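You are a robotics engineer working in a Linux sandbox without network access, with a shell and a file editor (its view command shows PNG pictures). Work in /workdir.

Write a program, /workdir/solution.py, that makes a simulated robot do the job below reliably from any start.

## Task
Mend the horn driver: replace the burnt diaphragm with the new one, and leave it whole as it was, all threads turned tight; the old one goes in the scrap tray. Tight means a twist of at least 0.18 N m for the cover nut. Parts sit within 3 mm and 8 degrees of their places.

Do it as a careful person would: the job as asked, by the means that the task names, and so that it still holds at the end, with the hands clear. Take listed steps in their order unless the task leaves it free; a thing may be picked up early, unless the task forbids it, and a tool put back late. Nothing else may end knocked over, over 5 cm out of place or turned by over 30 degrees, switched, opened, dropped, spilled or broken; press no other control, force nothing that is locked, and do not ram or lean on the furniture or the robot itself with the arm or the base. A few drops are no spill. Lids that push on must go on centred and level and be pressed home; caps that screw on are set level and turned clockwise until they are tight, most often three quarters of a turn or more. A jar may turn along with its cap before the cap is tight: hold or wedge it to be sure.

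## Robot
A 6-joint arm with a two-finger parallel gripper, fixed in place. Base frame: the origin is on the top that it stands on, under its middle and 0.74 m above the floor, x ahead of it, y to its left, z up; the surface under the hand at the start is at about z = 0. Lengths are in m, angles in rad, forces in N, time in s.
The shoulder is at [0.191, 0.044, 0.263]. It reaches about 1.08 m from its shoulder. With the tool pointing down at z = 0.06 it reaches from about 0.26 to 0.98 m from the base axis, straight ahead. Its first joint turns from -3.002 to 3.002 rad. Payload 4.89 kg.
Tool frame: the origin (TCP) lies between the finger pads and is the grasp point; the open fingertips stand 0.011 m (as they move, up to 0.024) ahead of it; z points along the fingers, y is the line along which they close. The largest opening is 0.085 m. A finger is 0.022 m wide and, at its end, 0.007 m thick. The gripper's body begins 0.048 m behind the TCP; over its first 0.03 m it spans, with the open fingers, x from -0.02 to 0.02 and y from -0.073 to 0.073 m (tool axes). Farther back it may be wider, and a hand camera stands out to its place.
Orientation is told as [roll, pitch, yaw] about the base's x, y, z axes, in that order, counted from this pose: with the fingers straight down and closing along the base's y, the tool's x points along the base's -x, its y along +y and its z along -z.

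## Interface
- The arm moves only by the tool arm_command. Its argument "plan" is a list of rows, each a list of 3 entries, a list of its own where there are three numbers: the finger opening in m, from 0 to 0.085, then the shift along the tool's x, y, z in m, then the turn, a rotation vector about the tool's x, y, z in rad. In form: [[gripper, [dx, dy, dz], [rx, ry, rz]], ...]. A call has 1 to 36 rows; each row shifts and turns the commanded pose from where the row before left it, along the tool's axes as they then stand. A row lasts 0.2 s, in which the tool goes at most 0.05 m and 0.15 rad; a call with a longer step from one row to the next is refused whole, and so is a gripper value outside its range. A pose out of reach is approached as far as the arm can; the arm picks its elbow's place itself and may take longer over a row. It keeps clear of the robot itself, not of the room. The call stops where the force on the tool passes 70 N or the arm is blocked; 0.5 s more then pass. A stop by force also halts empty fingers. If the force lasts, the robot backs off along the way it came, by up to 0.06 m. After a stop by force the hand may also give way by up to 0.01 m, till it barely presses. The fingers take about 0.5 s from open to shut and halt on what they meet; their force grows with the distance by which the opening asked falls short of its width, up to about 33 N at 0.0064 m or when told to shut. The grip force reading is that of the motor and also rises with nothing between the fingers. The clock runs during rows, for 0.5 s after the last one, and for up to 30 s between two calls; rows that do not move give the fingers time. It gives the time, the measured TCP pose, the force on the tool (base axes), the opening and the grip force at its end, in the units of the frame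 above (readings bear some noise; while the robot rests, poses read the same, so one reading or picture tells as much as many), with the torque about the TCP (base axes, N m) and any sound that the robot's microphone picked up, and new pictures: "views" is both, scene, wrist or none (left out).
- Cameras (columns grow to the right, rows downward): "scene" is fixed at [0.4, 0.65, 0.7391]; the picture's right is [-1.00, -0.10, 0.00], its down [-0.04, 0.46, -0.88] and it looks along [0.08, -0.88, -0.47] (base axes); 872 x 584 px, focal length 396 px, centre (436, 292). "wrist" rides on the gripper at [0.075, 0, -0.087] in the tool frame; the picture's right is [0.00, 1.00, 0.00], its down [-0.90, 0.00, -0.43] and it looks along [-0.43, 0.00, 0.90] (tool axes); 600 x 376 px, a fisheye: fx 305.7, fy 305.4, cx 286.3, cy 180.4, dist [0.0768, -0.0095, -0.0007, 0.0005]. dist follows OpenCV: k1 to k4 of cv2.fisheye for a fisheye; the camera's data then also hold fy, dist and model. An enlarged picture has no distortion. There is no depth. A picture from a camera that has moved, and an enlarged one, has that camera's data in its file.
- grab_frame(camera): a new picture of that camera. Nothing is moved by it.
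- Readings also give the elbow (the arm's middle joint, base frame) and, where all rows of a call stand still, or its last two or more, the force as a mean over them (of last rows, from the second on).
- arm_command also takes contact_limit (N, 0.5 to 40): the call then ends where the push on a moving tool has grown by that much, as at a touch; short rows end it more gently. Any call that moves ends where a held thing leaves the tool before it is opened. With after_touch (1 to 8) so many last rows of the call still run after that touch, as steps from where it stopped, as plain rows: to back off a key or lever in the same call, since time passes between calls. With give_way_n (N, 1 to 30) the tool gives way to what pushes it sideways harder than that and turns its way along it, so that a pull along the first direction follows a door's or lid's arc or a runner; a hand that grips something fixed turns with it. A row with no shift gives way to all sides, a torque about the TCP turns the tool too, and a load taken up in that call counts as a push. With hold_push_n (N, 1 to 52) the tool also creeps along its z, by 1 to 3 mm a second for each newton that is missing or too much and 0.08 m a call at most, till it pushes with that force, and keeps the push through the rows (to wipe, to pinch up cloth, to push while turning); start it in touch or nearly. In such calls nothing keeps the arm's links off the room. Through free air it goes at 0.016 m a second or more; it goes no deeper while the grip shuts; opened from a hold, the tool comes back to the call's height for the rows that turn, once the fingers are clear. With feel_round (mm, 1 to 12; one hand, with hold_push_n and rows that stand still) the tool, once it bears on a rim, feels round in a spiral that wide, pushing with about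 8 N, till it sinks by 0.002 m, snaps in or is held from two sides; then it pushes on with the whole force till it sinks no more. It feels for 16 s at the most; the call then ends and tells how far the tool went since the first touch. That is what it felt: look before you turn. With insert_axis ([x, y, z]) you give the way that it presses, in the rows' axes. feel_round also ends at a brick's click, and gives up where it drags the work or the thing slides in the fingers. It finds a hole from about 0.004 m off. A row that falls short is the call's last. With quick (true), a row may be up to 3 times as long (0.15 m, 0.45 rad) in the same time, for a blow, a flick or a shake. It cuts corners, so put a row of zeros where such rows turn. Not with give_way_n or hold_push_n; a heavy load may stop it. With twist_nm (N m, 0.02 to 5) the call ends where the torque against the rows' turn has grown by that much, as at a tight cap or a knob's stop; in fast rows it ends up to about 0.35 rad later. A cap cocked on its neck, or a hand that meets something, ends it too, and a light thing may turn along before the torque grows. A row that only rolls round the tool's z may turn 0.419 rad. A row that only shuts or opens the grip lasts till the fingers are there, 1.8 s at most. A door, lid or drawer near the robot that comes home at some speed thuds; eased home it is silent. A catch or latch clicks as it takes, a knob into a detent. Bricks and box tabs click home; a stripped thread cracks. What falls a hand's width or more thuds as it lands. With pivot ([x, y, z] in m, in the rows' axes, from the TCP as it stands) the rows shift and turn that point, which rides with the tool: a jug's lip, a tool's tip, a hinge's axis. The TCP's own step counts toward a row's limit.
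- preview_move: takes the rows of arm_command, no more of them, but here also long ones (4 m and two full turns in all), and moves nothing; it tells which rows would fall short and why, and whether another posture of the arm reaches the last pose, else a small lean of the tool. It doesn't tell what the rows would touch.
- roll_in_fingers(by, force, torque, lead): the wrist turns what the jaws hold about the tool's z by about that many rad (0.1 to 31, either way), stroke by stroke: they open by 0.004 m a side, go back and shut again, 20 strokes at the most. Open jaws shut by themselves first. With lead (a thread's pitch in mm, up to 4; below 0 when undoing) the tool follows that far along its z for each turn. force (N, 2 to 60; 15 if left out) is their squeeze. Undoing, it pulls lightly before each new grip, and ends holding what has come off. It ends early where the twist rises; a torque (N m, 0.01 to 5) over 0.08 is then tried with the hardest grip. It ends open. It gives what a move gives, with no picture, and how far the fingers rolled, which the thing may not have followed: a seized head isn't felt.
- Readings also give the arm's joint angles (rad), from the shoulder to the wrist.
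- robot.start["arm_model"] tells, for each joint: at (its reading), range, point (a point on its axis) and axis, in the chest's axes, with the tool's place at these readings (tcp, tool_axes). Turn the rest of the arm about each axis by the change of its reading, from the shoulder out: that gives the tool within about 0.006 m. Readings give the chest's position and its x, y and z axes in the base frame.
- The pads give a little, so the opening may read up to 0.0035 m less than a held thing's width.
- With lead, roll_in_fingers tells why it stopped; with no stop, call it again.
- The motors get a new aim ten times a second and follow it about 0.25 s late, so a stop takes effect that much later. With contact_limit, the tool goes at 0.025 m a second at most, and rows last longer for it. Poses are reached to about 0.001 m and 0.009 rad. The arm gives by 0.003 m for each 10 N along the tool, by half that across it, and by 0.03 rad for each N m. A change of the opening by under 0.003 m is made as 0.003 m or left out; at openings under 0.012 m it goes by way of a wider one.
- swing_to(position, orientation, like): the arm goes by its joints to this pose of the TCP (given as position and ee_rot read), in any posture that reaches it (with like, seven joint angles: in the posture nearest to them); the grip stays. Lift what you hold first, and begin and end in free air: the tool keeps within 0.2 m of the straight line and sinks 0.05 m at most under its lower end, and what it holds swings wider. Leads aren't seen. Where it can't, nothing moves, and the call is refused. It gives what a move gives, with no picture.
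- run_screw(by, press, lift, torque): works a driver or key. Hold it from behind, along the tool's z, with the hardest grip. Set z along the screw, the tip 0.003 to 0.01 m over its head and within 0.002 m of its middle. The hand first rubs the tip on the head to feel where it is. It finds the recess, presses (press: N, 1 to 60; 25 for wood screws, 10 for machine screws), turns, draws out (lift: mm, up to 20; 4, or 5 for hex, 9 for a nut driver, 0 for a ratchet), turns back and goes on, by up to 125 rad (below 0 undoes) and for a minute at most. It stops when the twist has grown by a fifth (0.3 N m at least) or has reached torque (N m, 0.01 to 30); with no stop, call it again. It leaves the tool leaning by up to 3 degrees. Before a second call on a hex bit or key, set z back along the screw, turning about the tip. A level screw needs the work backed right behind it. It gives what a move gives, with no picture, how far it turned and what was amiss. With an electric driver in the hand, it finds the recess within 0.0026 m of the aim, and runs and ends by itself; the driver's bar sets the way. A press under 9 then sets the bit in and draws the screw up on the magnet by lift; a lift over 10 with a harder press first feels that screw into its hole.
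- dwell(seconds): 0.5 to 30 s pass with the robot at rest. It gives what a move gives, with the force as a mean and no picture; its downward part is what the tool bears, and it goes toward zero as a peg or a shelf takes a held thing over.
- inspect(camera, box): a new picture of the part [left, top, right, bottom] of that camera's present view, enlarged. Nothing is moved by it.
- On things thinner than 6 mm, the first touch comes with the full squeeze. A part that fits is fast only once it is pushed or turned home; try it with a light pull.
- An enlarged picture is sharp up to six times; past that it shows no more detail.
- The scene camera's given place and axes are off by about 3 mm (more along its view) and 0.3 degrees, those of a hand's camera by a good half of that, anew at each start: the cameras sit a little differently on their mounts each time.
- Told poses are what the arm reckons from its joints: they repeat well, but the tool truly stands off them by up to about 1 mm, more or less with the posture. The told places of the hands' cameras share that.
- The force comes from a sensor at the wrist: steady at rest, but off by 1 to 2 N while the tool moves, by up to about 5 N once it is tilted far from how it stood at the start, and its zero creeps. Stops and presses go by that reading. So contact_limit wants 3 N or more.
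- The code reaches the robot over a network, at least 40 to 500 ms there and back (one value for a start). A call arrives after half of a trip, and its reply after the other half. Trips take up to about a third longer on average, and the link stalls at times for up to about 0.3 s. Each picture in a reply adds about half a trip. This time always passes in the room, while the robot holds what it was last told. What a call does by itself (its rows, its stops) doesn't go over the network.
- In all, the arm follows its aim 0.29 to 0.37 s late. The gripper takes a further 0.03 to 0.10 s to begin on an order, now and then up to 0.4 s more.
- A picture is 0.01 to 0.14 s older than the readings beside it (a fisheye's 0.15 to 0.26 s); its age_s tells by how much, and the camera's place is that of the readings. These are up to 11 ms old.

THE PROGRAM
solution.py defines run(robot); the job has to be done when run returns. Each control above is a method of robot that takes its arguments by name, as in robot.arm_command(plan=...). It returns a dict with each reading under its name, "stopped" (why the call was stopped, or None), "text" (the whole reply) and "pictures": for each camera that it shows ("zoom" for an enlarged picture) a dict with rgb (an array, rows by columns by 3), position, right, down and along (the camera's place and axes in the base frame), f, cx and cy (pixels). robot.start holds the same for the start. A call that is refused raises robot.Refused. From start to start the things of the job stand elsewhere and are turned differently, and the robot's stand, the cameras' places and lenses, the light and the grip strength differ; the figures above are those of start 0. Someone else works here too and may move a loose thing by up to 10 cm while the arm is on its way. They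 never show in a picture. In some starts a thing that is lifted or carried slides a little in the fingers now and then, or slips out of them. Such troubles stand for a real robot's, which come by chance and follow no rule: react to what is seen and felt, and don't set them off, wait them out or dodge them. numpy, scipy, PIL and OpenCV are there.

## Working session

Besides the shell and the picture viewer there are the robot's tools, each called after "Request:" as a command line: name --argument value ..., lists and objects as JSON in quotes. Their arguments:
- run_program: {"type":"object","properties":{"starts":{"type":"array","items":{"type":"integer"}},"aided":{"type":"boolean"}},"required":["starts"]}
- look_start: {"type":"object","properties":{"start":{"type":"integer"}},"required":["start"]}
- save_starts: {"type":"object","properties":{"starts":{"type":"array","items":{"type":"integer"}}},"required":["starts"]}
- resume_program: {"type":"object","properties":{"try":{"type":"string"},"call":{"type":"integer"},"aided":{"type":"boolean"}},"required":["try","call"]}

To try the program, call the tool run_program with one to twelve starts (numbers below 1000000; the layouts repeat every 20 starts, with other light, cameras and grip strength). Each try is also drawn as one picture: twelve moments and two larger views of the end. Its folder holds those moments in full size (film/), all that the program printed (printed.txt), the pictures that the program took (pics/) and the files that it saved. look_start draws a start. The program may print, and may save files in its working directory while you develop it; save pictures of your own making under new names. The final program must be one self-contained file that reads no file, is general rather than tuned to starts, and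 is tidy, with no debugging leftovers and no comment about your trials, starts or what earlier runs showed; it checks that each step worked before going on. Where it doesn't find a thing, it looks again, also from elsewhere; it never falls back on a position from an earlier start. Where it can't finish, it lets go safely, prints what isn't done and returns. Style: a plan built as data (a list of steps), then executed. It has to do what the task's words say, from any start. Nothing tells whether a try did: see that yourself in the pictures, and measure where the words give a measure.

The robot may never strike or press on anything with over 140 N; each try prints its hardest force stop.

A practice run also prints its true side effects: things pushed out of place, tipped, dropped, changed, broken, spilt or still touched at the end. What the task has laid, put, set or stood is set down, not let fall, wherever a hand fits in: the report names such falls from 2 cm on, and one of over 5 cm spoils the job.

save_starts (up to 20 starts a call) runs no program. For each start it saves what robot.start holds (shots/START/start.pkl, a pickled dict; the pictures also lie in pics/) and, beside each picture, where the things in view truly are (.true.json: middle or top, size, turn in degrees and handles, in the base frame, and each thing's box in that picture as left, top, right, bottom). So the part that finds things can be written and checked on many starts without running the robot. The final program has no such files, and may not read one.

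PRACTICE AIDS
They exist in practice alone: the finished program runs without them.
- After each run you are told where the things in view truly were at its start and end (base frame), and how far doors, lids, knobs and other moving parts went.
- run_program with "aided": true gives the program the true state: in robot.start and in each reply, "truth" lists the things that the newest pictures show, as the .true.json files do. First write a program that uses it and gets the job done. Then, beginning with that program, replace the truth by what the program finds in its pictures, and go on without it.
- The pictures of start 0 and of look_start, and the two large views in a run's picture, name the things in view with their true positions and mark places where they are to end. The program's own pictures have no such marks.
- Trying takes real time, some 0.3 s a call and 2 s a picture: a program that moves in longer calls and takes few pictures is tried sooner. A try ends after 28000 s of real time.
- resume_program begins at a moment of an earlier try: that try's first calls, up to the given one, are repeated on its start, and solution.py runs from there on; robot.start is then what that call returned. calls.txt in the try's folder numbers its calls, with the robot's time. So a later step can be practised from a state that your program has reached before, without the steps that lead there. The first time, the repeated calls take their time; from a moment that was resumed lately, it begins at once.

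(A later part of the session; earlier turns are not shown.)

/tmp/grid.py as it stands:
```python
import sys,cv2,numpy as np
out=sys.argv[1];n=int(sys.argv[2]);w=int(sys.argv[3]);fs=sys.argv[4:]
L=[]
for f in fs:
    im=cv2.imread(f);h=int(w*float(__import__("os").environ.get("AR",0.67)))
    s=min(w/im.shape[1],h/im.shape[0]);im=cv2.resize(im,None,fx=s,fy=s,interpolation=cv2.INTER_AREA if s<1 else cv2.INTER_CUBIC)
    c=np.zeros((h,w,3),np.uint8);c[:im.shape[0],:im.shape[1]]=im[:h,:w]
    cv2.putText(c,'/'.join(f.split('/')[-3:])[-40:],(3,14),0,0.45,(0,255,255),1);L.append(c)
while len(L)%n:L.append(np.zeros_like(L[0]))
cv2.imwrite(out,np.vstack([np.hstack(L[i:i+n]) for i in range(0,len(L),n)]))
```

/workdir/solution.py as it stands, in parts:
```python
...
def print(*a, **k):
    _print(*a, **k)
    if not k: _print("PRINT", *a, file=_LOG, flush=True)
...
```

Request:
run_program --starts '[817440,335801,973262,470923,905984,970785,855626,695727,39008,611309,327430,851631]' --aided true

```text
start 817440: the program ran to its end; ended at 1055 s after 433 calls; force stops 0; side effects: none; picture: runs/031_start817440/film.png
truly, at the start (base frame, m): new diaphragm middle [0.446, -0.188, 0.009], turned -1.0 degrees; driver cover middle [0.389, -0.46, 0.052], turned 135.0 degrees; cover nut middle [0.366, -0.482, 0.06], turned 135.0 degrees; cover nut middle [0.437, -0.463, 0.06], turned 135.0 degrees; cover nut middle [0.385, -0.412, 0.06], turned 135.0 degrees; scrap top [0.62, -0.598, 0.004], turned 171.0 degrees; driver leaflet middle [0.201, -0.703, 0.133], turned 148.0 degrees; driver magnet middle [0.396, -0.453, 0.028], turned 135.0 degrees
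truly, at the end (base frame, m): driver cover middle [0.388, -0.459, 0.052], turned 134.0 degrees; cover nut middle [0.365, -0.481, 0.06], turned 101.0 degrees; cover nut middle [0.436, -0.463, 0.06], turned 95.0 degrees; cover nut middle [0.385, -0.411, 0.06], turned 96.0 degrees; burnt diaphragm middle [0.62, -0.597, 0.013], turned 135.0 degrees; scrap top [0.62, -0.598, 0.004], turned 171.0 degrees; driver magnet middle [0.395, -0.452, 0.028], turned 134.0 degrees; driver leaflet middle [0.201, -0.703, 0.133], turned 148.0 degrees; scrap tray middle [0.62, -0.598, 0.015], turned 171.0 degrees
fit the new diaphragm: the new diaphragm is not between the fingers
The driver is mended and the burnt diaphragm is in the scrap tray.

start 335801: the program ran to its end; ended at 915 s after 384 calls; force stops 0; side effects: none; picture: runs/031_start335801/film.png
truly, at the start (base frame, m): new diaphragm middle [0.594, -0.266, 0.009], turned 87.0 degrees; driver cover middle [0.6, -0.15, 0.052], turned -180.0 degrees; cover nut middle [0.6, -0.182, 0.06], turned -180.0 degrees; cover nut middle [0.636, -0.119, 0.06], turned -180.0 degrees; cover nut middle [0.564, -0.119, 0.06], turned -180.0 degrees; scrap top [0.929, -0.178, 0.004], turned 153.0 degrees; driver magnet middle [0.6, -0.14, 0.028], turned 180.0 degrees
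truly, at the end (base frame, m): driver cover middle [0.598, -0.15, 0.052], turned 180.0 degrees; cover nut middle [0.598, -0.182, 0.06], turned 155.0 degrees; cover nut middle [0.635, -0.119, 0.06], turned 141.0 degrees; cover nut middle [0.562, -0.119, 0.06], turned 145.0 degrees; burnt diaphragm middle [0.93, -0.177, 0.013], turned 180.0 degrees; scrap top [0.93, -0.178, 0.004], turned 153.0 degrees; driver magnet middle [0.598, -0.14, 0.028], turned 180.0 degrees; driver leaflet middle [0.534, -0.452, 0.133], turned 170.0 degrees; scrap tray middle [0.93, -0.178, 0.015], turned 153.0 degrees
The driver is mended and the burnt diaphragm is in the scrap tray.

start 973262: the program ran to its end; ended at 1723 s after 675 calls; force stops 3, the hardest at 226 N; side effects: none; picture: runs/031_start973262/film.png
truly, at the start (base frame, m): new diaphragm middle [0.559, -0.481, 0.009], turned -5.0 degrees; driver cover middle [0.46, -0.389, 0.052], turned 135.0 degrees; cover nut middle [0.437, -0.412, 0.06], turned 135.0 degrees; cover nut middle [0.507, -0.393, 0.06], turned 135.0 degrees; cover nut middle [0.456, -0.341, 0.06], turned 135.0 degrees; scrap top [0.656, -0.672, 0.004], turned 175.0 degrees; driver leaflet middle [0.293, -0.697, 0.133], turned 139.0 degrees; stock carton middle [-0.184, -0.297, 0.07], turned 140.0 degrees
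truly, at the end (base frame, m): driver cover middle [0.474, -0.433, 0.052], turned 136.0 degrees; cover nut middle [0.451, -0.456, 0.06], turned -38.0 degrees; cover nut middle [0.522, -0.437, 0.06], turned -85.0 degrees; cover nut middle [0.47, -0.385, 0.06], turned -20.0 degrees; burnt diaphragm middle [0.656, -0.672, 0.013], turned 135.0 degrees; scrap top [0.656, -0.672, 0.004], turned 175.0 degrees; driver magnet middle [0.481, -0.426, 0.028], turned 135.0 degrees; driver leaflet middle [0.293, -0.697, 0.133], turned 139.0 degrees; scrap tray middle [0.656, -0.672, 0.015], turned 175.0 degrees
unscrew nut 3: the part left the fingers
screw nut 1 on tight: the part left the fingers
screw nut 1 on tight: stopped in row 1: the force on the tool passed its limit at 226 N (the readings are from after the stop); the commanded pose is now the measured one
screw nut 2 on tight: the part left the fingers
screw nut 2 on tight: the part left the fingers
screw nut 2 on tight: the part left the fingers
The driver is mended and the burnt diaphragm is in the scrap tray.

start 470923: the program ran to its end; ended at 1085 s after 423 calls; force stops 0; side effects: none; picture: runs/031_start470923/film.png
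truly, at the start (base frame, m): new diaphragm middle [0.31, -0.507, 0.009], turned -95.0 degrees; driver cover middle [0.2, -0.6, 0.052], turned -90.0 degrees; cover nut middle [0.232, -0.6, 0.06], turned -90.0 degrees; cover nut middle [0.169, -0.564, 0.06], turned -90.0 degrees; cover nut middle [0.169, -0.636, 0.06], turned -90.0 degrees; scrap top [0.195, -0.264, 0.004], turned -105.0 degrees
truly, at the end (base frame, m): driver cover middle [0.2, -0.6, 0.052], turned -90.0 degrees; cover nut middle [0.232, -0.599, 0.06], turned 32.0 degrees; cover nut middle [0.169, -0.563, 0.06], turned 26.0 degrees; cover nut middle [0.169, -0.635, 0.06], turned 28.0 degrees; burnt diaphragm middle [0.195, -0.264, 0.013], turned -90.0 degrees; scrap top [0.195, -0.264, 0.004], turned -105.0 degrees; driver magnet middle [0.19, -0.599, 0.028], turned -90.0 degrees; driver leaflet middle [0.525, -0.669, 0.133], turned -91.0 degrees; scrap tray middle [0.195, -0.264, 0.015], turned -105.0 degrees
put the cover back: the part left the fingers
The driver is mended and the burnt diaphragm is in the scrap tray.

start 905984: the program ran to its end; ended at 919 s after 382 calls; force stops 0; side effects: none; picture: runs/031_start905984/film.png
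truly, at the start (base frame, m): new diaphragm middle [0.212, -0.817, 0.009], turned 117.0 degrees; driver cover middle [0.25, -0.6, 0.052], turned -90.0 degrees; cover nut middle [0.282, -0.6, 0.06], turned -90.0 degrees; cover nut middle [0.219, -0.564, 0.06], turned -90.0 degrees; cover nut middle [0.219, -0.636, 0.06], turned -90.0 degrees; scrap top [0.182, -0.413, 0.004], turned -76.0 degrees; driver magnet middle [0.24, -0.6, 0.028], turned -90.0 degrees; scrap tray middle [0.182, -0.413, 0.015], turned -76.0 degrees
truly, at the end (base frame, m): driver cover middle [0.25, -0.599, 0.052], turned -90.0 degrees; cover nut middle [0.282, -0.599, 0.06], turned 18.0 degrees; cover nut middle [0.219, -0.562, 0.06], turned 32.0 degrees; cover nut middle [0.219, -0.635, 0.06], turned 24.0 degrees; burnt diaphragm middle [0.181, -0.414, 0.013], turned -90.0 degrees; scrap top [0.182, -0.413, 0.004], turned -76.0 degrees; driver magnet middle [0.24, -0.599, 0.028], turned -90.0 degrees; scrap tray middle [0.182, -0.413, 0.015], turned -76.0 degrees; driver leaflet middle [0.54, -0.645, 0.133], turned -70.0 degrees
The driver is mended and the burnt diaphragm is in the scrap tray.

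start 970785: the program ran to its end; ended at 940 s after 377 calls; force stops 0; side effects: none; picture: runs/031_start970785/film.png
truly, at the start (base frame, m): new diaphragm middle [0.519, -0.372, 0.009], turned -63.0 degrees; driver cover middle [0.6, -0.25, 0.052], turned -180.0 degrees; cover nut middle [0.6, -0.282, 0.06], turned -180.0 degrees; cover nut middle [0.636, -0.219, 0.06], turned -180.0 degrees; cover nut middle [0.564, -0.219, 0.06], turned -180.0 degrees; scrap top [0.921, -0.203, 0.004], turned 166.0 degrees; driver magnet middle [0.6, -0.24, 0.028], turned 180.0 degrees
truly, at the end (base frame, m): driver cover middle [0.599, -0.248, 0.052], turned -178.0 degrees; cover nut middle [0.599, -0.28, 0.06], turned 160.0 degrees; cover nut middle [0.634, -0.216, 0.06], turned 154.0 degrees; cover nut middle [0.561, -0.218, 0.06], turned 43.0 degrees; burnt diaphragm middle [0.921, -0.203, 0.013], turned 180.0 degrees; scrap top [0.921, -0.203, 0.004], turned 166.0 degrees; driver magnet middle [0.598, -0.238, 0.028], turned -178.0 degrees; driver leaflet middle [0.656, -0.552, 0.133], turned -180.0 degrees; scrap tray middle [0.921, -0.203, 0.015], turned 166.0 degrees
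The driver is mended and the burnt diaphragm is in the scrap tray.

start 855626: the program ran to its end; ended at 872 s after 379 calls; force stops 0; side effects: none; picture: runs/031_start855626/film.png
truly, at the start (base frame, m): new diaphragm middle [0.091, -0.754, 0.009], turned 158.0 degrees; driver cover middle [0.25, -0.5, 0.052], turned -90.0 degrees; cover nut middle [0.282, -0.5, 0.06], turned -90.0 degrees; cover nut middle [0.219, -0.464, 0.06], turned -90.0 degrees; cover nut middle [0.219, -0.536, 0.06], turned -90.0 degrees; scrap top [0.188, -0.26, 0.004], turned -68.0 degrees
truly, at the end (base frame, m): driver cover middle [0.249, -0.496, 0.052], turned -89.0 degrees; cover nut middle [0.281, -0.496, 0.06], turned 16.0 degrees; cover nut middle [0.218, -0.46, 0.06], turned 13.0 degrees; cover nut middle [0.219, -0.533, 0.06], turned 24.0 degrees; burnt diaphragm middle [0.187, -0.26, 0.013], turned -90.0 degrees; scrap top [0.188, -0.26, 0.004], turned -68.0 degrees; driver magnet middle [0.239, -0.496, 0.028], turned -89.0 degrees; scrap tray middle [0.188, -0.26, 0.015], turned -68.0 degrees; driver leaflet middle [0.542, -0.608, 0.133], turned -78.0 degrees
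The driver is mended and the burnt diaphragm is in the scrap tray.

start 695727: the program ran to its end; ended at 812 s after 362 calls; force stops 0; side effects: none; picture: runs/031_start695727/film.png
truly, at the start (base frame, m): new diaphragm middle [0.182, -0.768, 0.009], turned -65.0 degrees; driver cover middle [0.2, -0.55, 0.052], turned -90.0 degrees; cover nut middle [0.232, -0.55, 0.06], turned -90.0 degrees; cover nut middle [0.169, -0.514, 0.06], turned -90.0 degrees; cover nut middle [0.169, -0.586, 0.06], turned -90.0 degrees; scrap top [0.222, -0.304, 0.004], turned -88.0 degrees; driver magnet middle [0.19, -0.55, 0.028], turned -90.0 degrees; scrap tray middle [0.222, -0.304, 0.015], turned -88.0 degrees
truly, at the end (base frame, m): driver cover middle [0.2, -0.549, 0.052], turned -90.0 degrees; cover nut middle [0.232, -0.549, 0.06], turned 31.0 degrees; cover nut middle [0.169, -0.512, 0.06], turned 30.0 degrees; cover nut middle [0.169, -0.585, 0.06], turned 37.0 degrees; burnt diaphragm middle [0.236, -0.331, 0.013], turned -90.0 degrees; scrap top [0.222, -0.304, 0.004], turned -88.0 degrees; driver magnet middle [0.19, -0.549, 0.028], turned -90.0 degrees; scrap tray middle [0.222, -0.304, 0.015], turned -88.0 degrees; driver leaflet middle [0.529, -0.527, 0.133], turned -84.0 degrees
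The driver is mended and the burnt diaphragm is in the scrap tray.

start 39008: the program ran to its end; ended at 863 s after 352 calls; force stops 0; side effects: none; picture: runs/031_start39008/film.png
truly, at the start (base frame, m): new diaphragm middle [0.371, -0.533, 0.009], turned -36.0 degrees; driver cover middle [0.25, -0.55, 0.052], turned -90.0 degrees; cover nut middle [0.282, -0.55, 0.06], turned -90.0 degrees; cover nut middle [0.219, -0.514, 0.06], turned -90.0 degrees; cover nut middle [0.219, -0.586, 0.06], turned -90.0 degrees; scrap top [0.199, -0.303, 0.004], turned -102.0 degrees; driver magnet middle [0.24, -0.55, 0.028], turned -90.0 degrees; scrap tray middle [0.199, -0.303, 0.015], turned -102.0 degrees
truly, at the end (base frame, m): driver cover middle [0.25, -0.549, 0.052], turned -90.0 degrees; cover nut middle [0.282, -0.549, 0.06], turned 23.0 degrees; cover nut middle [0.219, -0.513, 0.06], turned 18.0 degrees; cover nut middle [0.22, -0.585, 0.06], turned 24.0 degrees; burnt diaphragm middle [0.198, -0.304, 0.013], turned -90.0 degrees; scrap top [0.199, -0.303, 0.004], turned -102.0 degrees; driver magnet middle [0.24, -0.549, 0.028], turned -89.0 degrees; scrap tray middle [0.199, -0.303, 0.015], turned -102.0 degrees; driver leaflet middle [0.574, -0.467, 0.133], turned -106.0 degrees
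The driver is mended and the burnt diaphragm is in the scrap tray.

start 611309: the program ran to its end; ended at 1106 s after 595 calls; force stops 0; side effects: none; picture: runs/031_start611309/film.png
truly, at the start (base frame, m): new diaphragm middle [0.007, -0.593, 0.009], turned 4.0 degrees; driver cover middle [0.2, -0.55, 0.052], turned -90.0 degrees; cover nut middle [0.232, -0.55, 0.06], turned -90.0 degrees; cover nut middle [0.169, -0.514, 0.06], turned -90.0 degrees; cover nut middle [0.169, -0.586, 0.06], turned -90.0 degrees; scrap top [0.292, -0.263, 0.004], turned -115.0 degrees; driver leaflet middle [0.518, -0.411, 0.133], turned -99.0 degrees; driver magnet middle [0.19, -0.55, 0.028], turned -90.0 degrees; scrap tray middle [0.292, -0.263, 0.015], turned -115.0 degrees
truly, at the end (base frame, m): driver cover middle [0.199, -0.55, 0.052], turned -90.0 degrees; cover nut middle [0.231, -0.55, 0.06], turned 25.0 degrees; cover nut middle [0.168, -0.513, 0.06], turned 29.0 degrees; cover nut middle [0.168, -0.586, 0.06], turned 29.0 degrees; burnt diaphragm middle [0.29, -0.263, 0.013], turned -89.0 degrees; scrap top [0.292, -0.263, 0.004], turned -115.0 degrees; driver magnet middle [0.189, -0.549, 0.028], turned -90.0 degrees; driver leaflet middle [0.518, -0.411, 0.133], turned -99.0 degrees; scrap tray middle [0.292, -0.263, 0.015], turned -115.0 degrees
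lift off the cover: the part left the fingers
The driver is mended and the burnt diaphragm is in the scrap tray.

start 327430: the program ran to its end; ended at 1073 s after 422 calls; force stops 0; side effects: none; picture: runs/031_start327430/film.png
truly, at the start (base frame, m): new diaphragm middle [0.222, -0.576, 0.009], turned 73.0 degrees; driver cover middle [0.25, -0.45, 0.052], turned -90.0 degrees; cover nut middle [0.282, -0.45, 0.06], turned -90.0 degrees; cover nut middle [0.219, -0.414, 0.06], turned -90.0 degrees; cover nut middle [0.219, -0.486, 0.06], turned -90.0 degrees; scrap top [0.304, -0.26, 0.004], turned -70.0 degrees; driver leaflet middle [0.582, -0.39, 0.133], turned -84.0 degrees; driver magnet middle [0.24, -0.45, 0.028], turned -90.0 degrees; scrap tray middle [0.304, -0.26, 0.015], turned -70.0 degrees
truly, at the end (base frame, m): driver cover middle [0.249, -0.448, 0.052], turned -90.0 degrees; cover nut middle [0.281, -0.448, 0.06], turned 17.0 degrees; cover nut middle [0.218, -0.412, 0.06], turned -179.0 degrees; cover nut middle [0.218, -0.484, 0.06], turned 31.0 degrees; burnt diaphragm middle [0.304, -0.26, 0.013], turned -90.0 degrees; scrap top [0.304, -0.26, 0.004], turned -70.0 degrees; driver magnet middle [0.239, -0.448, 0.028], turned -90.0 degrees; scrap tray middle [0.304, -0.26, 0.015], turned -70.0 degrees; driver leaflet middle [0.582, -0.39, 0.133], turned -84.0 degrees
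unscrew nut 3: the part left the fingers
The driver is mended and the burnt diaphragm is in the scrap tray.

start 851631: the program ran to its end; ended at 938 s after 486 calls; force stops 0; side effects: none; picture: runs/031_start851631/film.png
truly, at the start (base frame, m): new diaphragm middle [0.133, -0.696, 0.009], turned 174.0 degrees; driver cover middle [0.15, -0.55, 0.052], turned -90.0 degrees; cover nut middle [0.182, -0.55, 0.06], turned -90.0 degrees; cover nut middle [0.119, -0.514, 0.06], turned -90.0 degrees; cover nut middle [0.119, -0.586, 0.06], turned -90.0 degrees; scrap top [0.171, -0.295, 0.004], turned -60.0 degrees
truly, at the end (base frame, m): driver cover middle [0.15, -0.548, 0.052], turned -90.0 degrees; cover nut middle [0.182, -0.549, 0.06], turned 33.0 degrees; cover nut middle [0.119, -0.512, 0.06], turned 36.0 degrees; cover nut middle [0.119, -0.585, 0.06], turned 41.0 degrees; burnt diaphragm middle [0.17, -0.296, 0.013], turned -90.0 degrees; scrap top [0.171, -0.295, 0.004], turned -60.0 degrees; driver magnet middle [0.14, -0.549, 0.028], turned -90.0 degrees; driver leaflet middle [0.455, -0.525, 0.133], turned -76.0 degrees; scrap tray middle [0.171, -0.295, 0.015], turned -60.0 degrees
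unscrew nut 2: the nut 2 does not come away
The driver is mended and the burnt diaphragm is in the scrap tray.
```

```bash
cd /workdir; L=runs/031_start973262/log.txt; grep -n -E "=====|PRINT|passed its limit|limit at" $L | cut -c1-260
```

```text
1:===== find the driver 0.0
11:===== find the tray, the new diaphragm and room on the table 10.7
24:===== measure the driver 34.0
35:===== unscrew nut 1 48.9
82:===== unscrew nut 2 137.8
129:===== unscrew nut 3 238.1
165:PRINT unscrew nut 3: the part left the fingers
212:===== lift off the cover 407.2
252:===== lift off the clamp ring 442.7
290:===== put the burnt diaphragm in the scrap tray 472.5
331:===== fit the new diaphragm 513.7
373:===== put the clamp ring back 552.0
410:===== put the cover back 579.9
450:===== screw nut 1 on tight 614.4
469:PRINT screw nut 1 on tight: the part left the fingers
523:   288 arm_ 20  t 713.8 [0.3593, -0.3333, 0.0263] [-0.252, 1.26, 0.672] F [65.5, 155.6, 111.5] Tz 1.35 gap 0.0824 q6 -1.436 stops so far: 1, the hardest at 226 N | stopped in row 1: the force on the tool passed its limit at 226 N (the readings are from aft
524:   289 dwel 0 {'seconds': 0.5} t 715.6 [0.3586, -0.3463, 0.032] [-0.866, 1.164, 0.049] F [7.65, -29.33, -17.61] Tz 0.34 gap 0.0788 q6 -1.349 stops so far: 2, the hardest at 226 N | stopped: the force on the tool passed its limit at 86 N (the readings are f
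525:PRINT screw nut 1 on tight: stopped in row 1: the force on the tool passed its limit at 226 N (the readings are from after the stop); the commanded pose is now the measured one
527:   290 arm_ 5  t 716.4 [0.3588, -0.3549, 0.0317] [-0.944, 1.115, -0.042] F [-6.2, -20.3, -12.0] Tz 0.23 gap 0.0821 q6 -1.328 stops so far: 3, the hardest at 226 N | stopped in row 1: the force on the tool passed its limit at 92 N (the readings are from aft
668:===== screw nut 2 on tight 941.4
691:PRINT screw nut 2 on tight: the part left the fingers
773:PRINT screw nut 2 on tight: the part left the fingers
824:PRINT screw nut 2 on tight: the part left the fingers
939:===== screw nut 3 on tight 1341.7
998:===== look the work over 1468.4
1149:===== take the hand away 1719.6
1151:PRINT The driver is mended and the burnt diaphragm is in the scrap tray.
```

```bash
cd /workdir && L=runs/031_start973262/log.txt; sed -n 466,530p $L | cut -c1-250 | grep -v "inspect"
```

```text
LOWER driver  0.0087
   254 arm_ 35  t 636.3 [0.3683, -0.3607, 0.1091] [-0.002, 0.005, 0.288] F [0.2, 0.9, -1.1] Tz 0.02 gap 0.014 q6 -1.436 stopped in row 11: the held thing left the tool; the commanded pose is now the measured one
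   255 dwel 0 {'seconds': 0.5} t 637.5 [0.3682, -0.3607, 0.1091] [-0.002, 0.005, 0.29] F [0.03, 0.75, -0.67] Tz 0.01 gap 0.014 q6 -1.436 
PRINT screw nut 1 on tight: the part left the fingers
LET_GO
   256 arm_ 3  t 639.0 [0.3679, -0.3602, 0.1495] [-0.002, 0.005, 0.29] F [0.6, 0.2, -0.6] Tz 0.0 gap 0.014 q6 -1.436 
LOCATE nut 1
RUMMAGE nut 1 
   258 arm_ 5  t 641.5 [0.3673, -0.3613, 0.2001] [-0.002, 0.005, 0.29] F [0.31, 0.82, -0.11] Tz 0.0 gap 0.0851 q6 -1.438 
       track driver magnet (0.4669 -0.3818 0.0000 yaw 44.9 tilt 0.0) e0.79 b0.75 a0.88 TRUE [0.466, -0.381] foot 0.0 yaw 45.0 tilt 0
       track driver magnet (0.4669 -0.3818 0.0000 yaw 45.1 tilt 0.0) e0.79 b0.75 a0.88 TRUE [0.466, -0.381] foot 0.0 yaw 45.0 tilt 0
   262 arm_ 17  t 647.6 [0.3675, -0.3612, 0.1998] [0.002, 0.0, -1.28] F [0.25, 0.58, -0.31] Tz 0.0 gap 0.0851 q6 0.126 
       search cover nut (0.2992 -0.3467 0.0016 yaw 105.8 tilt 15.2) e0.69 b0.78 a1.00 TRUE [0.303, -0.353] foot 0.0 yaw -194.0 tilt 180
       search cover nut (0.2949 -0.3536 -0.0093 yaw 142.9 tilt 18.8) e0.48 b0.99 a0.50 TRUE [0.303, -0.353] foot 0.0 yaw -194.0 tilt 180
       search cover nut (0.3031 -0.3538 0.0317 yaw 106.6 tilt 177.5) e0.82 b1.00 a1.00 TRUE [0.303, -0.353] foot 0.0 yaw -194.0 tilt 180
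   -> True (0.3031 -0.3538 0.0317 yaw -163.3 tilt 177.5)
RUMMAGE nut 1 
   265 arm_ 7  t 659.6 [0.3034, -0.3533, 0.1998] [0.002, 0.0, -1.28] F [0.18, 0.34, -0.15] Tz 0.02 gap 0.0851 q6 -0.009 
   268 arm_ 16  t 664.4 [0.3037, -0.3535, 0.1996] [0.003, 0.0, 0.291] F [0.35, 0.18, -0.21] Tz 0.02 gap 0.0851 q6 -1.576 
       search cover nut (0.2924 -0.3515 0.0019 yaw -162.1 tilt 19.8) e0.68 b0.41 a1.00 TRUE [0.303, -0.353] foot 0.0 yaw -194.0 tilt 180
       search cover nut (0.4205 -0.4167 0.0097 yaw -117.7 tilt 60.9) e0.58 b0.00 a1.00 TRUE [0.303, -0.353] foot 0.0 yaw -194.0 tilt 180
       search cover nut (0.3029 -0.3534 0.0317 yaw -163.6 tilt 175.5) e0.86 b0.58 a1.00 TRUE [0.303, -0.353] foot 0.0 yaw -194.0 tilt 180
   -> True (0.3029 -0.3534 0.0317 yaw -163.4 tilt 175.5)
LOCATE nut 1
RUMMAGE nut 1 
   271 arm_ 4  t 673.8 [0.3024, -0.3541, 0.1996] [0.003, -0.002, 0.291] F [0.43, 0.25, -0.39] Tz -0.01 gap 0.0851 q6 -1.58 
   274 arm_ 18  t 678.9 [0.3025, -0.3539, 0.1998] [0.002, 0.0, -1.279] F [0.33, 0.04, -0.01] Tz 0.02 gap 0.0851 q6 -0.009 
       search cover nut (0.2950 -0.3543 0.0017 yaw 106.1 tilt 15.3) e0.68 b0.34 a1.00 TRUE [0.303, -0.353] foot 0.0 yaw -194.0 tilt 180
       search cover nut (0.4169 -0.3857 0.0440 yaw -72.3 tilt 128.5) e0.59 b0.00 a1.00 TRUE [0.303, -0.353] foot 0.0 yaw -194.0 tilt 180
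       search cover nut (0.3031 -0.3535 0.0321 yaw 106.4 tilt 173.2) e0.88 b0.56 a1.00 TRUE [0.303, -0.353] foot 0.0 yaw -194.0 tilt 180
   -> True (0.3031 -0.3535 0.0321 yaw -163.3 tilt 173.2)
PICK nut 1
GRASP nut 1
   276 preview would fall short: row 5, 6 (row 5: the arm would meet the robot's body; short by 0.031 m and 0.192 rad; another posture 
   277 preview would fall short: row 3, 4 (row 3: the arm would meet the robot's body; short by 0.009 m and 0.052 rad; no clear posture
   -> (0.2948 -0.3541 0.0280 yaw -175.8 tilt 17.2)
   279 arm_ 20  t 692.2 [0.284, -0.3546, 0.0638] [-0.003, -0.299, 0.072] F [0.32, -0.53, 1.02] Tz 0.02 gap 0.036 q6 -1.59 
   280 arm_ 10 {'contact_limit': 6} t 695.1 [0.2948, -0.3542, 0.0281] [-0.003, -0.299, 0.072] F [-0.2, 0.1, 1.1] Tz 0.02 gap 0.036 q6 -1.559 
   281 arm_ 3  t 696.8 [0.2948, -0.3542, 0.0281] [-0.003, -0.299, 0.072] F [-0.29, -0.25, 1.35] Tz 0.02 gap 0.0252 q6 -1.559 
   282 arm_ 7 {'contact_limit': 10} t 699.1 [0.295, -0.354, 0.052] [-0.003, -0.299, 0.072] F [0.2, 0.2, -0.3] Tz 0.02 gap 0.0252 q6 -1.559 
FREE_SPOT nut 1
   -> (0.3400 -0.3200 0.0120 yaw -25.9 tilt 90.0)
LOWER   0.025
   284 arm_ 25  t 705.5 [0.3381, -0.3241, 0.0448] [-0.007, 1.152, 1.115] F [1.82, 2.79, -4.92] Tz 0.03 gap 0.0252 q6 -2.073 
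   285 arm_ 15 {'contact_limit': 4} t 709.0 [0.338, -0.3247, 0.0238] [-0.007, 1.152, 1.117] F [2.0, 2.8, -4.2] Tz 0.02 gap 0.0252 q6 -2.077 stopped in row 14: the force on the tool changed by as much as was asked; the commanded pose now lies on the r
   rest height 0.0041
RELEASE
   286 arm_ 7  t 711.6 [0.3574, -0.2836, 0.0543] [-0.007, 1.152, 1.117] F [1.7, 3.0, -5.9] Tz 0.04 gap 0.0364 q6 -1.819 
LOCATE nut 1
RUMMAGE nut 1 
   288 arm_ 20  t 713.8 [0.3593, -0.3333, 0.0263] [-0.252, 1.26, 0.672] F [65.5, 155.6, 111.5] Tz 1.35 gap 0.0824 q6 -1.436 stops so far: 1, the hardest at 226 N | stopped in row 1: the force on the tool passed its limit at 226 N (the readings are fr
   289 dwel 0 {'seconds': 0.5} t 715.6 [0.3586, -0.3463, 0.032] [-0.866, 1.164, 0.049] F [7.65, -29.33, -17.61] Tz 0.34 gap 0.0788 q6 -1.349 stops so far: 2, the hardest at 226 N | stopped: the force on the tool passed its limit at 86 N (the readings
PRINT screw nut 1 on tight: stopped in row 1: the force on the tool passed its limit at 226 N (the readings are from after the stop); the commanded pose is now the measured one
LET_GO
   290 arm_ 5  t 716.4 [0.3588, -0.3549, 0.0317] [-0.944, 1.115, -0.042] F [-6.2, -20.3, -12.0] Tz 0.23 gap 0.0821 q6 -1.328 stops so far: 3, the hardest at 226 N | stopped in row 1: the force on the tool passed its limit at 92 N (the readings are fr
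   291 dwel 0 {'seconds': 0.5} t 717.6 [0.3593, -0.358, 0.0316] [-0.88, 1.152, -0.011] F [7.76, -20.01, -12.18] Tz -0.04 gap 0.0763 q6 -1.246 stops so far: 3, the hardest at 226 N
LOCATE nut 1
RUMMAGE nut 1 
```

```bash
cd /workdir && ls runs/031_start973262/film; sed -n 283,293p runs/031_start973262/calls.txt; sed -n 530,560p runs/031_start973262/log.txt | cut -c1-230 | grep -v inspect
cat > /tmp/probe.py <<'EOF'
def run(robot):
    s = robot.start
    print({k: v for k, v in s.items() if k not in ("pictures", "text", "truth")})
    print(s["text"])
    r = robot.grab_frame(camera="scene")
EOF
cp /tmp/probe.py solution.py
```

```text
00_0s.png
01_39s.png
02_103s.png
03_157s.png
04_282s.png
05_394s.png
06_612s.png
07_849s.png
08_1059s.png
09_1239s.png
10_1539s.png
11_1723s.png
283 699.6 s preview_move
284 705.5 s arm_command
285 709.0 s arm_command
286 711.6 s arm_command
287 711.8 s preview_move
288 713.8 s arm_command
289 715.6 s dwell
290 716.4 s arm_command
291 717.6 s dwell
292 717.9 s preview_move
293 723.4 s arm_command
RUMMAGE nut 1 
   293 arm_ 22  t 723.4 [0.3459, -0.3212, 0.2011] [0.047, 0.03, 0.021] F [-0.27, 0.61, -0.4] Tz 0.0 gap 0.0851 q6 -1.173 stops so far: 3, the hardest at 226 N
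   TRUTH MOVED new diaphragm [ 0.466 -0.381  0.049] [ 0.481 -0.427  0.049]
   TRUTH MOVED driver magnet [ 0.466 -0.381  0.028] [ 0.481 -0.427  0.028]
   296 arm_ 18  t 728.5 [0.3442, -0.3211, 0.2011] [-0.021, 0.029, -1.551] F [-0.18, 0.14, -0.23] Tz 0.0 gap 0.0851 q6 0.391 stops so far: 3, the hardest at 226 N
       search cover nut (0.3190 -0.3371 0.0007 yaw 63.8 tilt 75.2) e0.61 b1.00 a0.56 TRUE [0.339, -0.352] foot -0.003 yaw -126.0 tilt 90
       search cover nut (0.3477 -0.3393 0.0136 yaw 151.8 tilt 91.4) e0.72 b1.00 a1.00 TRUE [0.339, -0.352] foot -0.003 yaw -126.0 tilt 90
       search cover nut (0.3443 -0.3659 0.0153 yaw 61.1 tilt 103.8) e0.24 b0.99 a0.89 TRUE [0.339, -0.352] foot -0.003 yaw -126.0 tilt 90
   -> True (0.3477 -0.3393 0.0136 yaw -41.8 tilt 91.4)
LOCATE nut 1
RUMMAGE nut 1 
   299 arm_ 7  t 738.7 [0.3513, -0.3399, 0.1998] [-0.017, 0.021, -1.55] F [-0.29, 0.4, -0.43] Tz 0.01 gap 0.0851 q6 0.389 stops so far: 3, the hardest at 226 N
   302 arm_ 18  t 743.8 [0.3499, -0.3398, 0.1993] [0.018, 0.014, 0.019] F [-0.03, 0.33, -0.41] Tz 0.01 gap 0.0851 q6 -1.185 stops so far: 3, the hardest at 226 N
       search cover nut (0.4327 -0.3795 0.0024 yaw -161.4 tilt 58.0) e0.87 b0.00 a1.00 TRUE [0.339, -0.352] foot -0.003 yaw -126.0 tilt 90
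       search cover nut (0.3480 -0.3396 0.0122 yaw -66.7 tilt 91.2) e0.69 b1.00 a1.00 TRUE [0.339, -0.352] foot -0.003 yaw -126.0 tilt 90
       search cover nut (0.4276 -0.3849 0.0211 yaw -159.0 tilt 117.8) e0.73 b0.00 a1.00 TRUE [0.339, -0.352] foot -0.003 yaw -126.0 tilt 90
   -> True (0.3480 -0.3396 0.0122 yaw -41.6 tilt 91.2)
PICK nut 1
GRASP nut 1
   -> (0.3281 -0.3670 0.0280 yaw -126.0 tilt 17.2)
   305 arm_ 18  t 757.2 [0.3242, -0.3731, 0.0535] [0.011, -0.305, 0.951] F [0.47, -0.87, -0.46] Tz 0.04 gap 0.0364 q6 -2.347 stops so far: 3, the hardest at 226 N
   306 arm_ 2  t 758.5 [0.3241, -0.3731, 0.0536] [0.004, -0.301, 0.944] F [-0.2, -0.5, 0.0] Tz 0.01 gap 0.0364 q6 -2.34 stops so far: 3, the hardest at 226 N
   307 arm_ 2  t 759.8 [0.3234, -0.3731, 0.0536] [0.004, -0.301, 0.944] F [0.0, -0.5, -0.1] Tz 0.02 gap 0.0364 q6 -2.342 stops so far: 3, the hardest at 226 N
   308 arm_ 7 {'contact_limit': 6} t 762.1 [0.3277, -0.3672, 0.0287] [0.004, -0.301, 0.944] F [0.3, -0.9, 0.1] Tz 0.05 gap 0.0364 q6 -2.33 stops so far: 3, the hardest at 226 N
   309 arm_ 3  t 763.9 [0.3277, -0.3672, 0.0288] [0.004, -0.301, 0.944] F [0.01, -0.58, 0.32] Tz 0.04 gap 0.0252 q6 -2.33 stops so far: 3, the hardest at 226 N
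   310 arm_ 8 {'contact_limit': 10} t 766.4 [0.3277, -0.3669, 0.052] [0.004, -0.299, 0.944] F [0.0, -0.4, -1.0] Tz 0.01 gap 0.0252 q6 -2.33 stops so far: 3, the hardest at 226 N
FREE_SPOT nut 1
```

Request:
resume_program --try "031_start973262" --call 286

```text
start 973262: the program ran to its end; ended at 712 s after 1 calls; force stops 0; side effects: none; picture: runs/032_start973262/film.png
truly, at the start (base frame, m): new diaphragm middle [0.559, -0.481, 0.009], turned -5.0 degrees; driver cover middle [0.46, -0.389, 0.052], turned 135.0 degrees; cover nut middle [0.437, -0.412, 0.06], turned 135.0 degrees; cover nut middle [0.507, -0.393, 0.06], turned 135.0 degrees; cover nut middle [0.456, -0.341, 0.06], turned 135.0 degrees; scrap top [0.656, -0.672, 0.004], turned 175.0 degrees; driver leaflet middle [0.293, -0.697, 0.133], turned 139.0 degrees; stock carton middle [-0.184, -0.297, 0.07], turned 140.0 degrees
truly, at the end (base frame, m): driver cover middle [0.46, -0.389, 0.052], turned 135.0 degrees; cover nut middle [0.335, -0.332, 0.012], turned -22.0 degrees; cover nut middle [0.6, -0.389, 0.016], turned 157.0 degrees; cover nut middle [0.54, -0.269, 0.016], turned 4.0 degrees; burnt diaphragm middle [0.656, -0.672, 0.013], turned 135.0 degrees; scrap top [0.656, -0.672, 0.004], turned 175.0 degrees; driver magnet middle [0.466, -0.381, 0.028], turned 135.0 degrees; driver leaflet middle [0.293, -0.697, 0.133], turned 139.0 degrees
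{'stopped': None, 'time_s': 711.6, 'position': [0.3574, -0.2836, 0.0543], 'ee_rot': [-0.007, 1.152, 1.117], 'contact_force': [1.7, 3.0, -5.9], 'ft_torque': [-0.8, 0.48, 0.04], 'finger_gap': 0.0364, 'finger_force': 0.1, 'joint angles': [-0.552, 0.929, 0.0, 2.363, 3.52, 2.71, -1.819], 'elbow': [0.3539, -0.1719, 0.5181], "joints allow a turn about the tool's z of": [4.887, -1.222], 'chest position': [-0.0001, 0.0001, 0.263], 'chest axes': [[1.0, 0.0, 0.0], [0.0, 1.0, 0.0], [0.0, 0.0, 1.0]], 'arm_model': {'at': [-1.80205, -0.06405, 0.0, 1.99875, 1.93505, 1.57045, -1.80101], 'range': [[-2.96706, 2.96706], [-1.65806, 1.95477], [0.0, 0.0], [0.03491, 2.86234], [-1.15192, 4.76475], [-2.96706, 2.96706], [-3.05433, 3.05433]], 'point': [[0.06, 0.0, 0.0], [0.1943, -0.0316, 0.0], [0.1943, -0.0316, 0.0], [0.073, 0.0249, 0.4242], [-0.0109, -0.3317, 0.2846], [0.1127, -0.3608, 0.2846], [0.0898, -0.4582, 0.1846]], 'axis': [[0.0, 0.0, 1.0], [0.9734, -0.2292, 0.0], [0.0, 0.0, 0.0], [0.9734, -0.2292, 0.0], [-0.9734, 0.2292, 0.0], [0.2292, 0.9734, -0.0003], [0.0003, -0.0003, -1.0]], 'slides': [False, False, False, False, False, False, False], 'tcp': [0.0899, -0.4582, 0.0426], 'tool_axes': [[-1.0, 0.0011, -0.0003], [0.0011, 1.0, -0.0003], [0.0003, -0.0003, -1.0]]}}
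time_s: 711.6
position: [0.3574, -0.2836, 0.0543]
ee_rot: [-0.007, 1.152, 1.117]
contact_force: [1.7, 3.0, -5.9]
ft_torque: [-0.8, 0.48, 0.04]
finger_gap: 0.0364
finger_force: 0.1
joint angles: [-0.552, 0.929, 0.0, 2.363, 3.52, 2.71, -1.819]
elbow: [0.3539, -0.1719, 0.5181]
joints allow a turn about the tool's z of: [4.887, -1.222]
chest position: [-0.0001, 0.0001, 0.263]
chest axes: [[1.0, 0.0, 0.0], [0.0, 1.0, 0.0], [0.0, 0.0, 1.0]]
```

```bash
cd /workdir && cat > solution.py <<'EOF'
def run(robot):
    Z = [0, 0, 0]
    def show(tag, r):
        print(tag, r["time_s"], r["position"], r["ee_rot"], r["joint angles"], r["contact_force"], r["finger_gap"], r["stopped"])
    print(robot.preview_move(plan=[[0.036, Z, Z]])["text"])
    print(robot.preview_move(plan=[[0.085, Z, Z]])["text"])
    robot.grab_frame(camera="scene")
    show("still", robot.arm_command(plan=[[0.036, Z, Z]], views="none"))
    show("open", robot.arm_command(plan=[[0.085, Z, Z]], views="scene"))
EOF
```

```text
(no output)
```

Request:
resume_program --try "031_start973262" --call 286

```text
start 973262: the program ran to its end; ended at 717 s after 5 calls; force stops 1, the hardest at 226 N; side effects: none; picture: runs/033_start973262/film.png
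truly, at the start (base frame, m): new diaphragm middle [0.559, -0.481, 0.009], turned -5.0 degrees; driver cover middle [0.46, -0.389, 0.052], turned 135.0 degrees; cover nut middle [0.437, -0.412, 0.06], turned 135.0 degrees; cover nut middle [0.507, -0.393, 0.06], turned 135.0 degrees; cover nut middle [0.456, -0.341, 0.06], turned 135.0 degrees; scrap top [0.656, -0.672, 0.004], turned 175.0 degrees; driver leaflet middle [0.293, -0.697, 0.133], turned 139.0 degrees; stock carton middle [-0.184, -0.297, 0.07], turned 140.0 degrees
truly, at the end (base frame, m): driver cover middle [0.468, -0.419, 0.052], turned 138.0 degrees; cover nut middle [0.335, -0.338, 0.013], turned -34.0 degrees; cover nut middle [0.6, -0.389, 0.016], turned 157.0 degrees; burnt diaphragm middle [0.656, -0.672, 0.013], turned 135.0 degrees; scrap top [0.656, -0.672, 0.004], turned 175.0 degrees; driver magnet middle [0.474, -0.411, 0.028], turned 138.0 degrees; driver leaflet middle [0.293, -0.697, 0.133], turned 139.0 degrees; scrap tray middle [0.656, -0.672, 0.015], turned 175.0 degrees
every row is in reach
every row is in reach
still 713.6 [0.3574, -0.2836, 0.0541] [-0.005, 1.152, 1.117] [-0.55, 0.929, 0.0, 2.363, 3.519, 2.71, -1.817] [1.8, 3.0, -5.8] 0.0364 None
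open 715.5 [0.3597, -0.331, 0.0259] [-0.225, 1.258, 0.702] [-0.616, 0.993, 0.0, 2.19, 3.131, 2.836, -1.445] [64.8, 37.5, 1.3] 0.0821 stopped in row 1: the force on the tool passed its limit at 226 N (the readings are from after the stop); the commanded pose is now the measured one
```

```bash
cd /workdir && ls runs/033_start973262/pics runs/033_start973262/film; AR=0.67 python3 /tmp/grid.py /tmp/a.png 2 720 $(ls runs/033_start973262/pics/*scene.png | tail -2) runs/032_start973262/film/$(ls runs/032_start973262/film | tail -1) runs/033_start973262/film/$(ls runs/033_start973262/film | tail -1)
```

```text
runs/033_start973262/film:
00_709s.png
01_709s.png
02_712s.png
03_712s.png
04_712s.png
05_712s.png
06_715s.png
07_715s.png
08_715s.png
09_715s.png
10_717s.png
11_717s.png

runs/033_start973262/pics:
335_scene.json
335_scene.png
337_scene.json
337_scene.png
```

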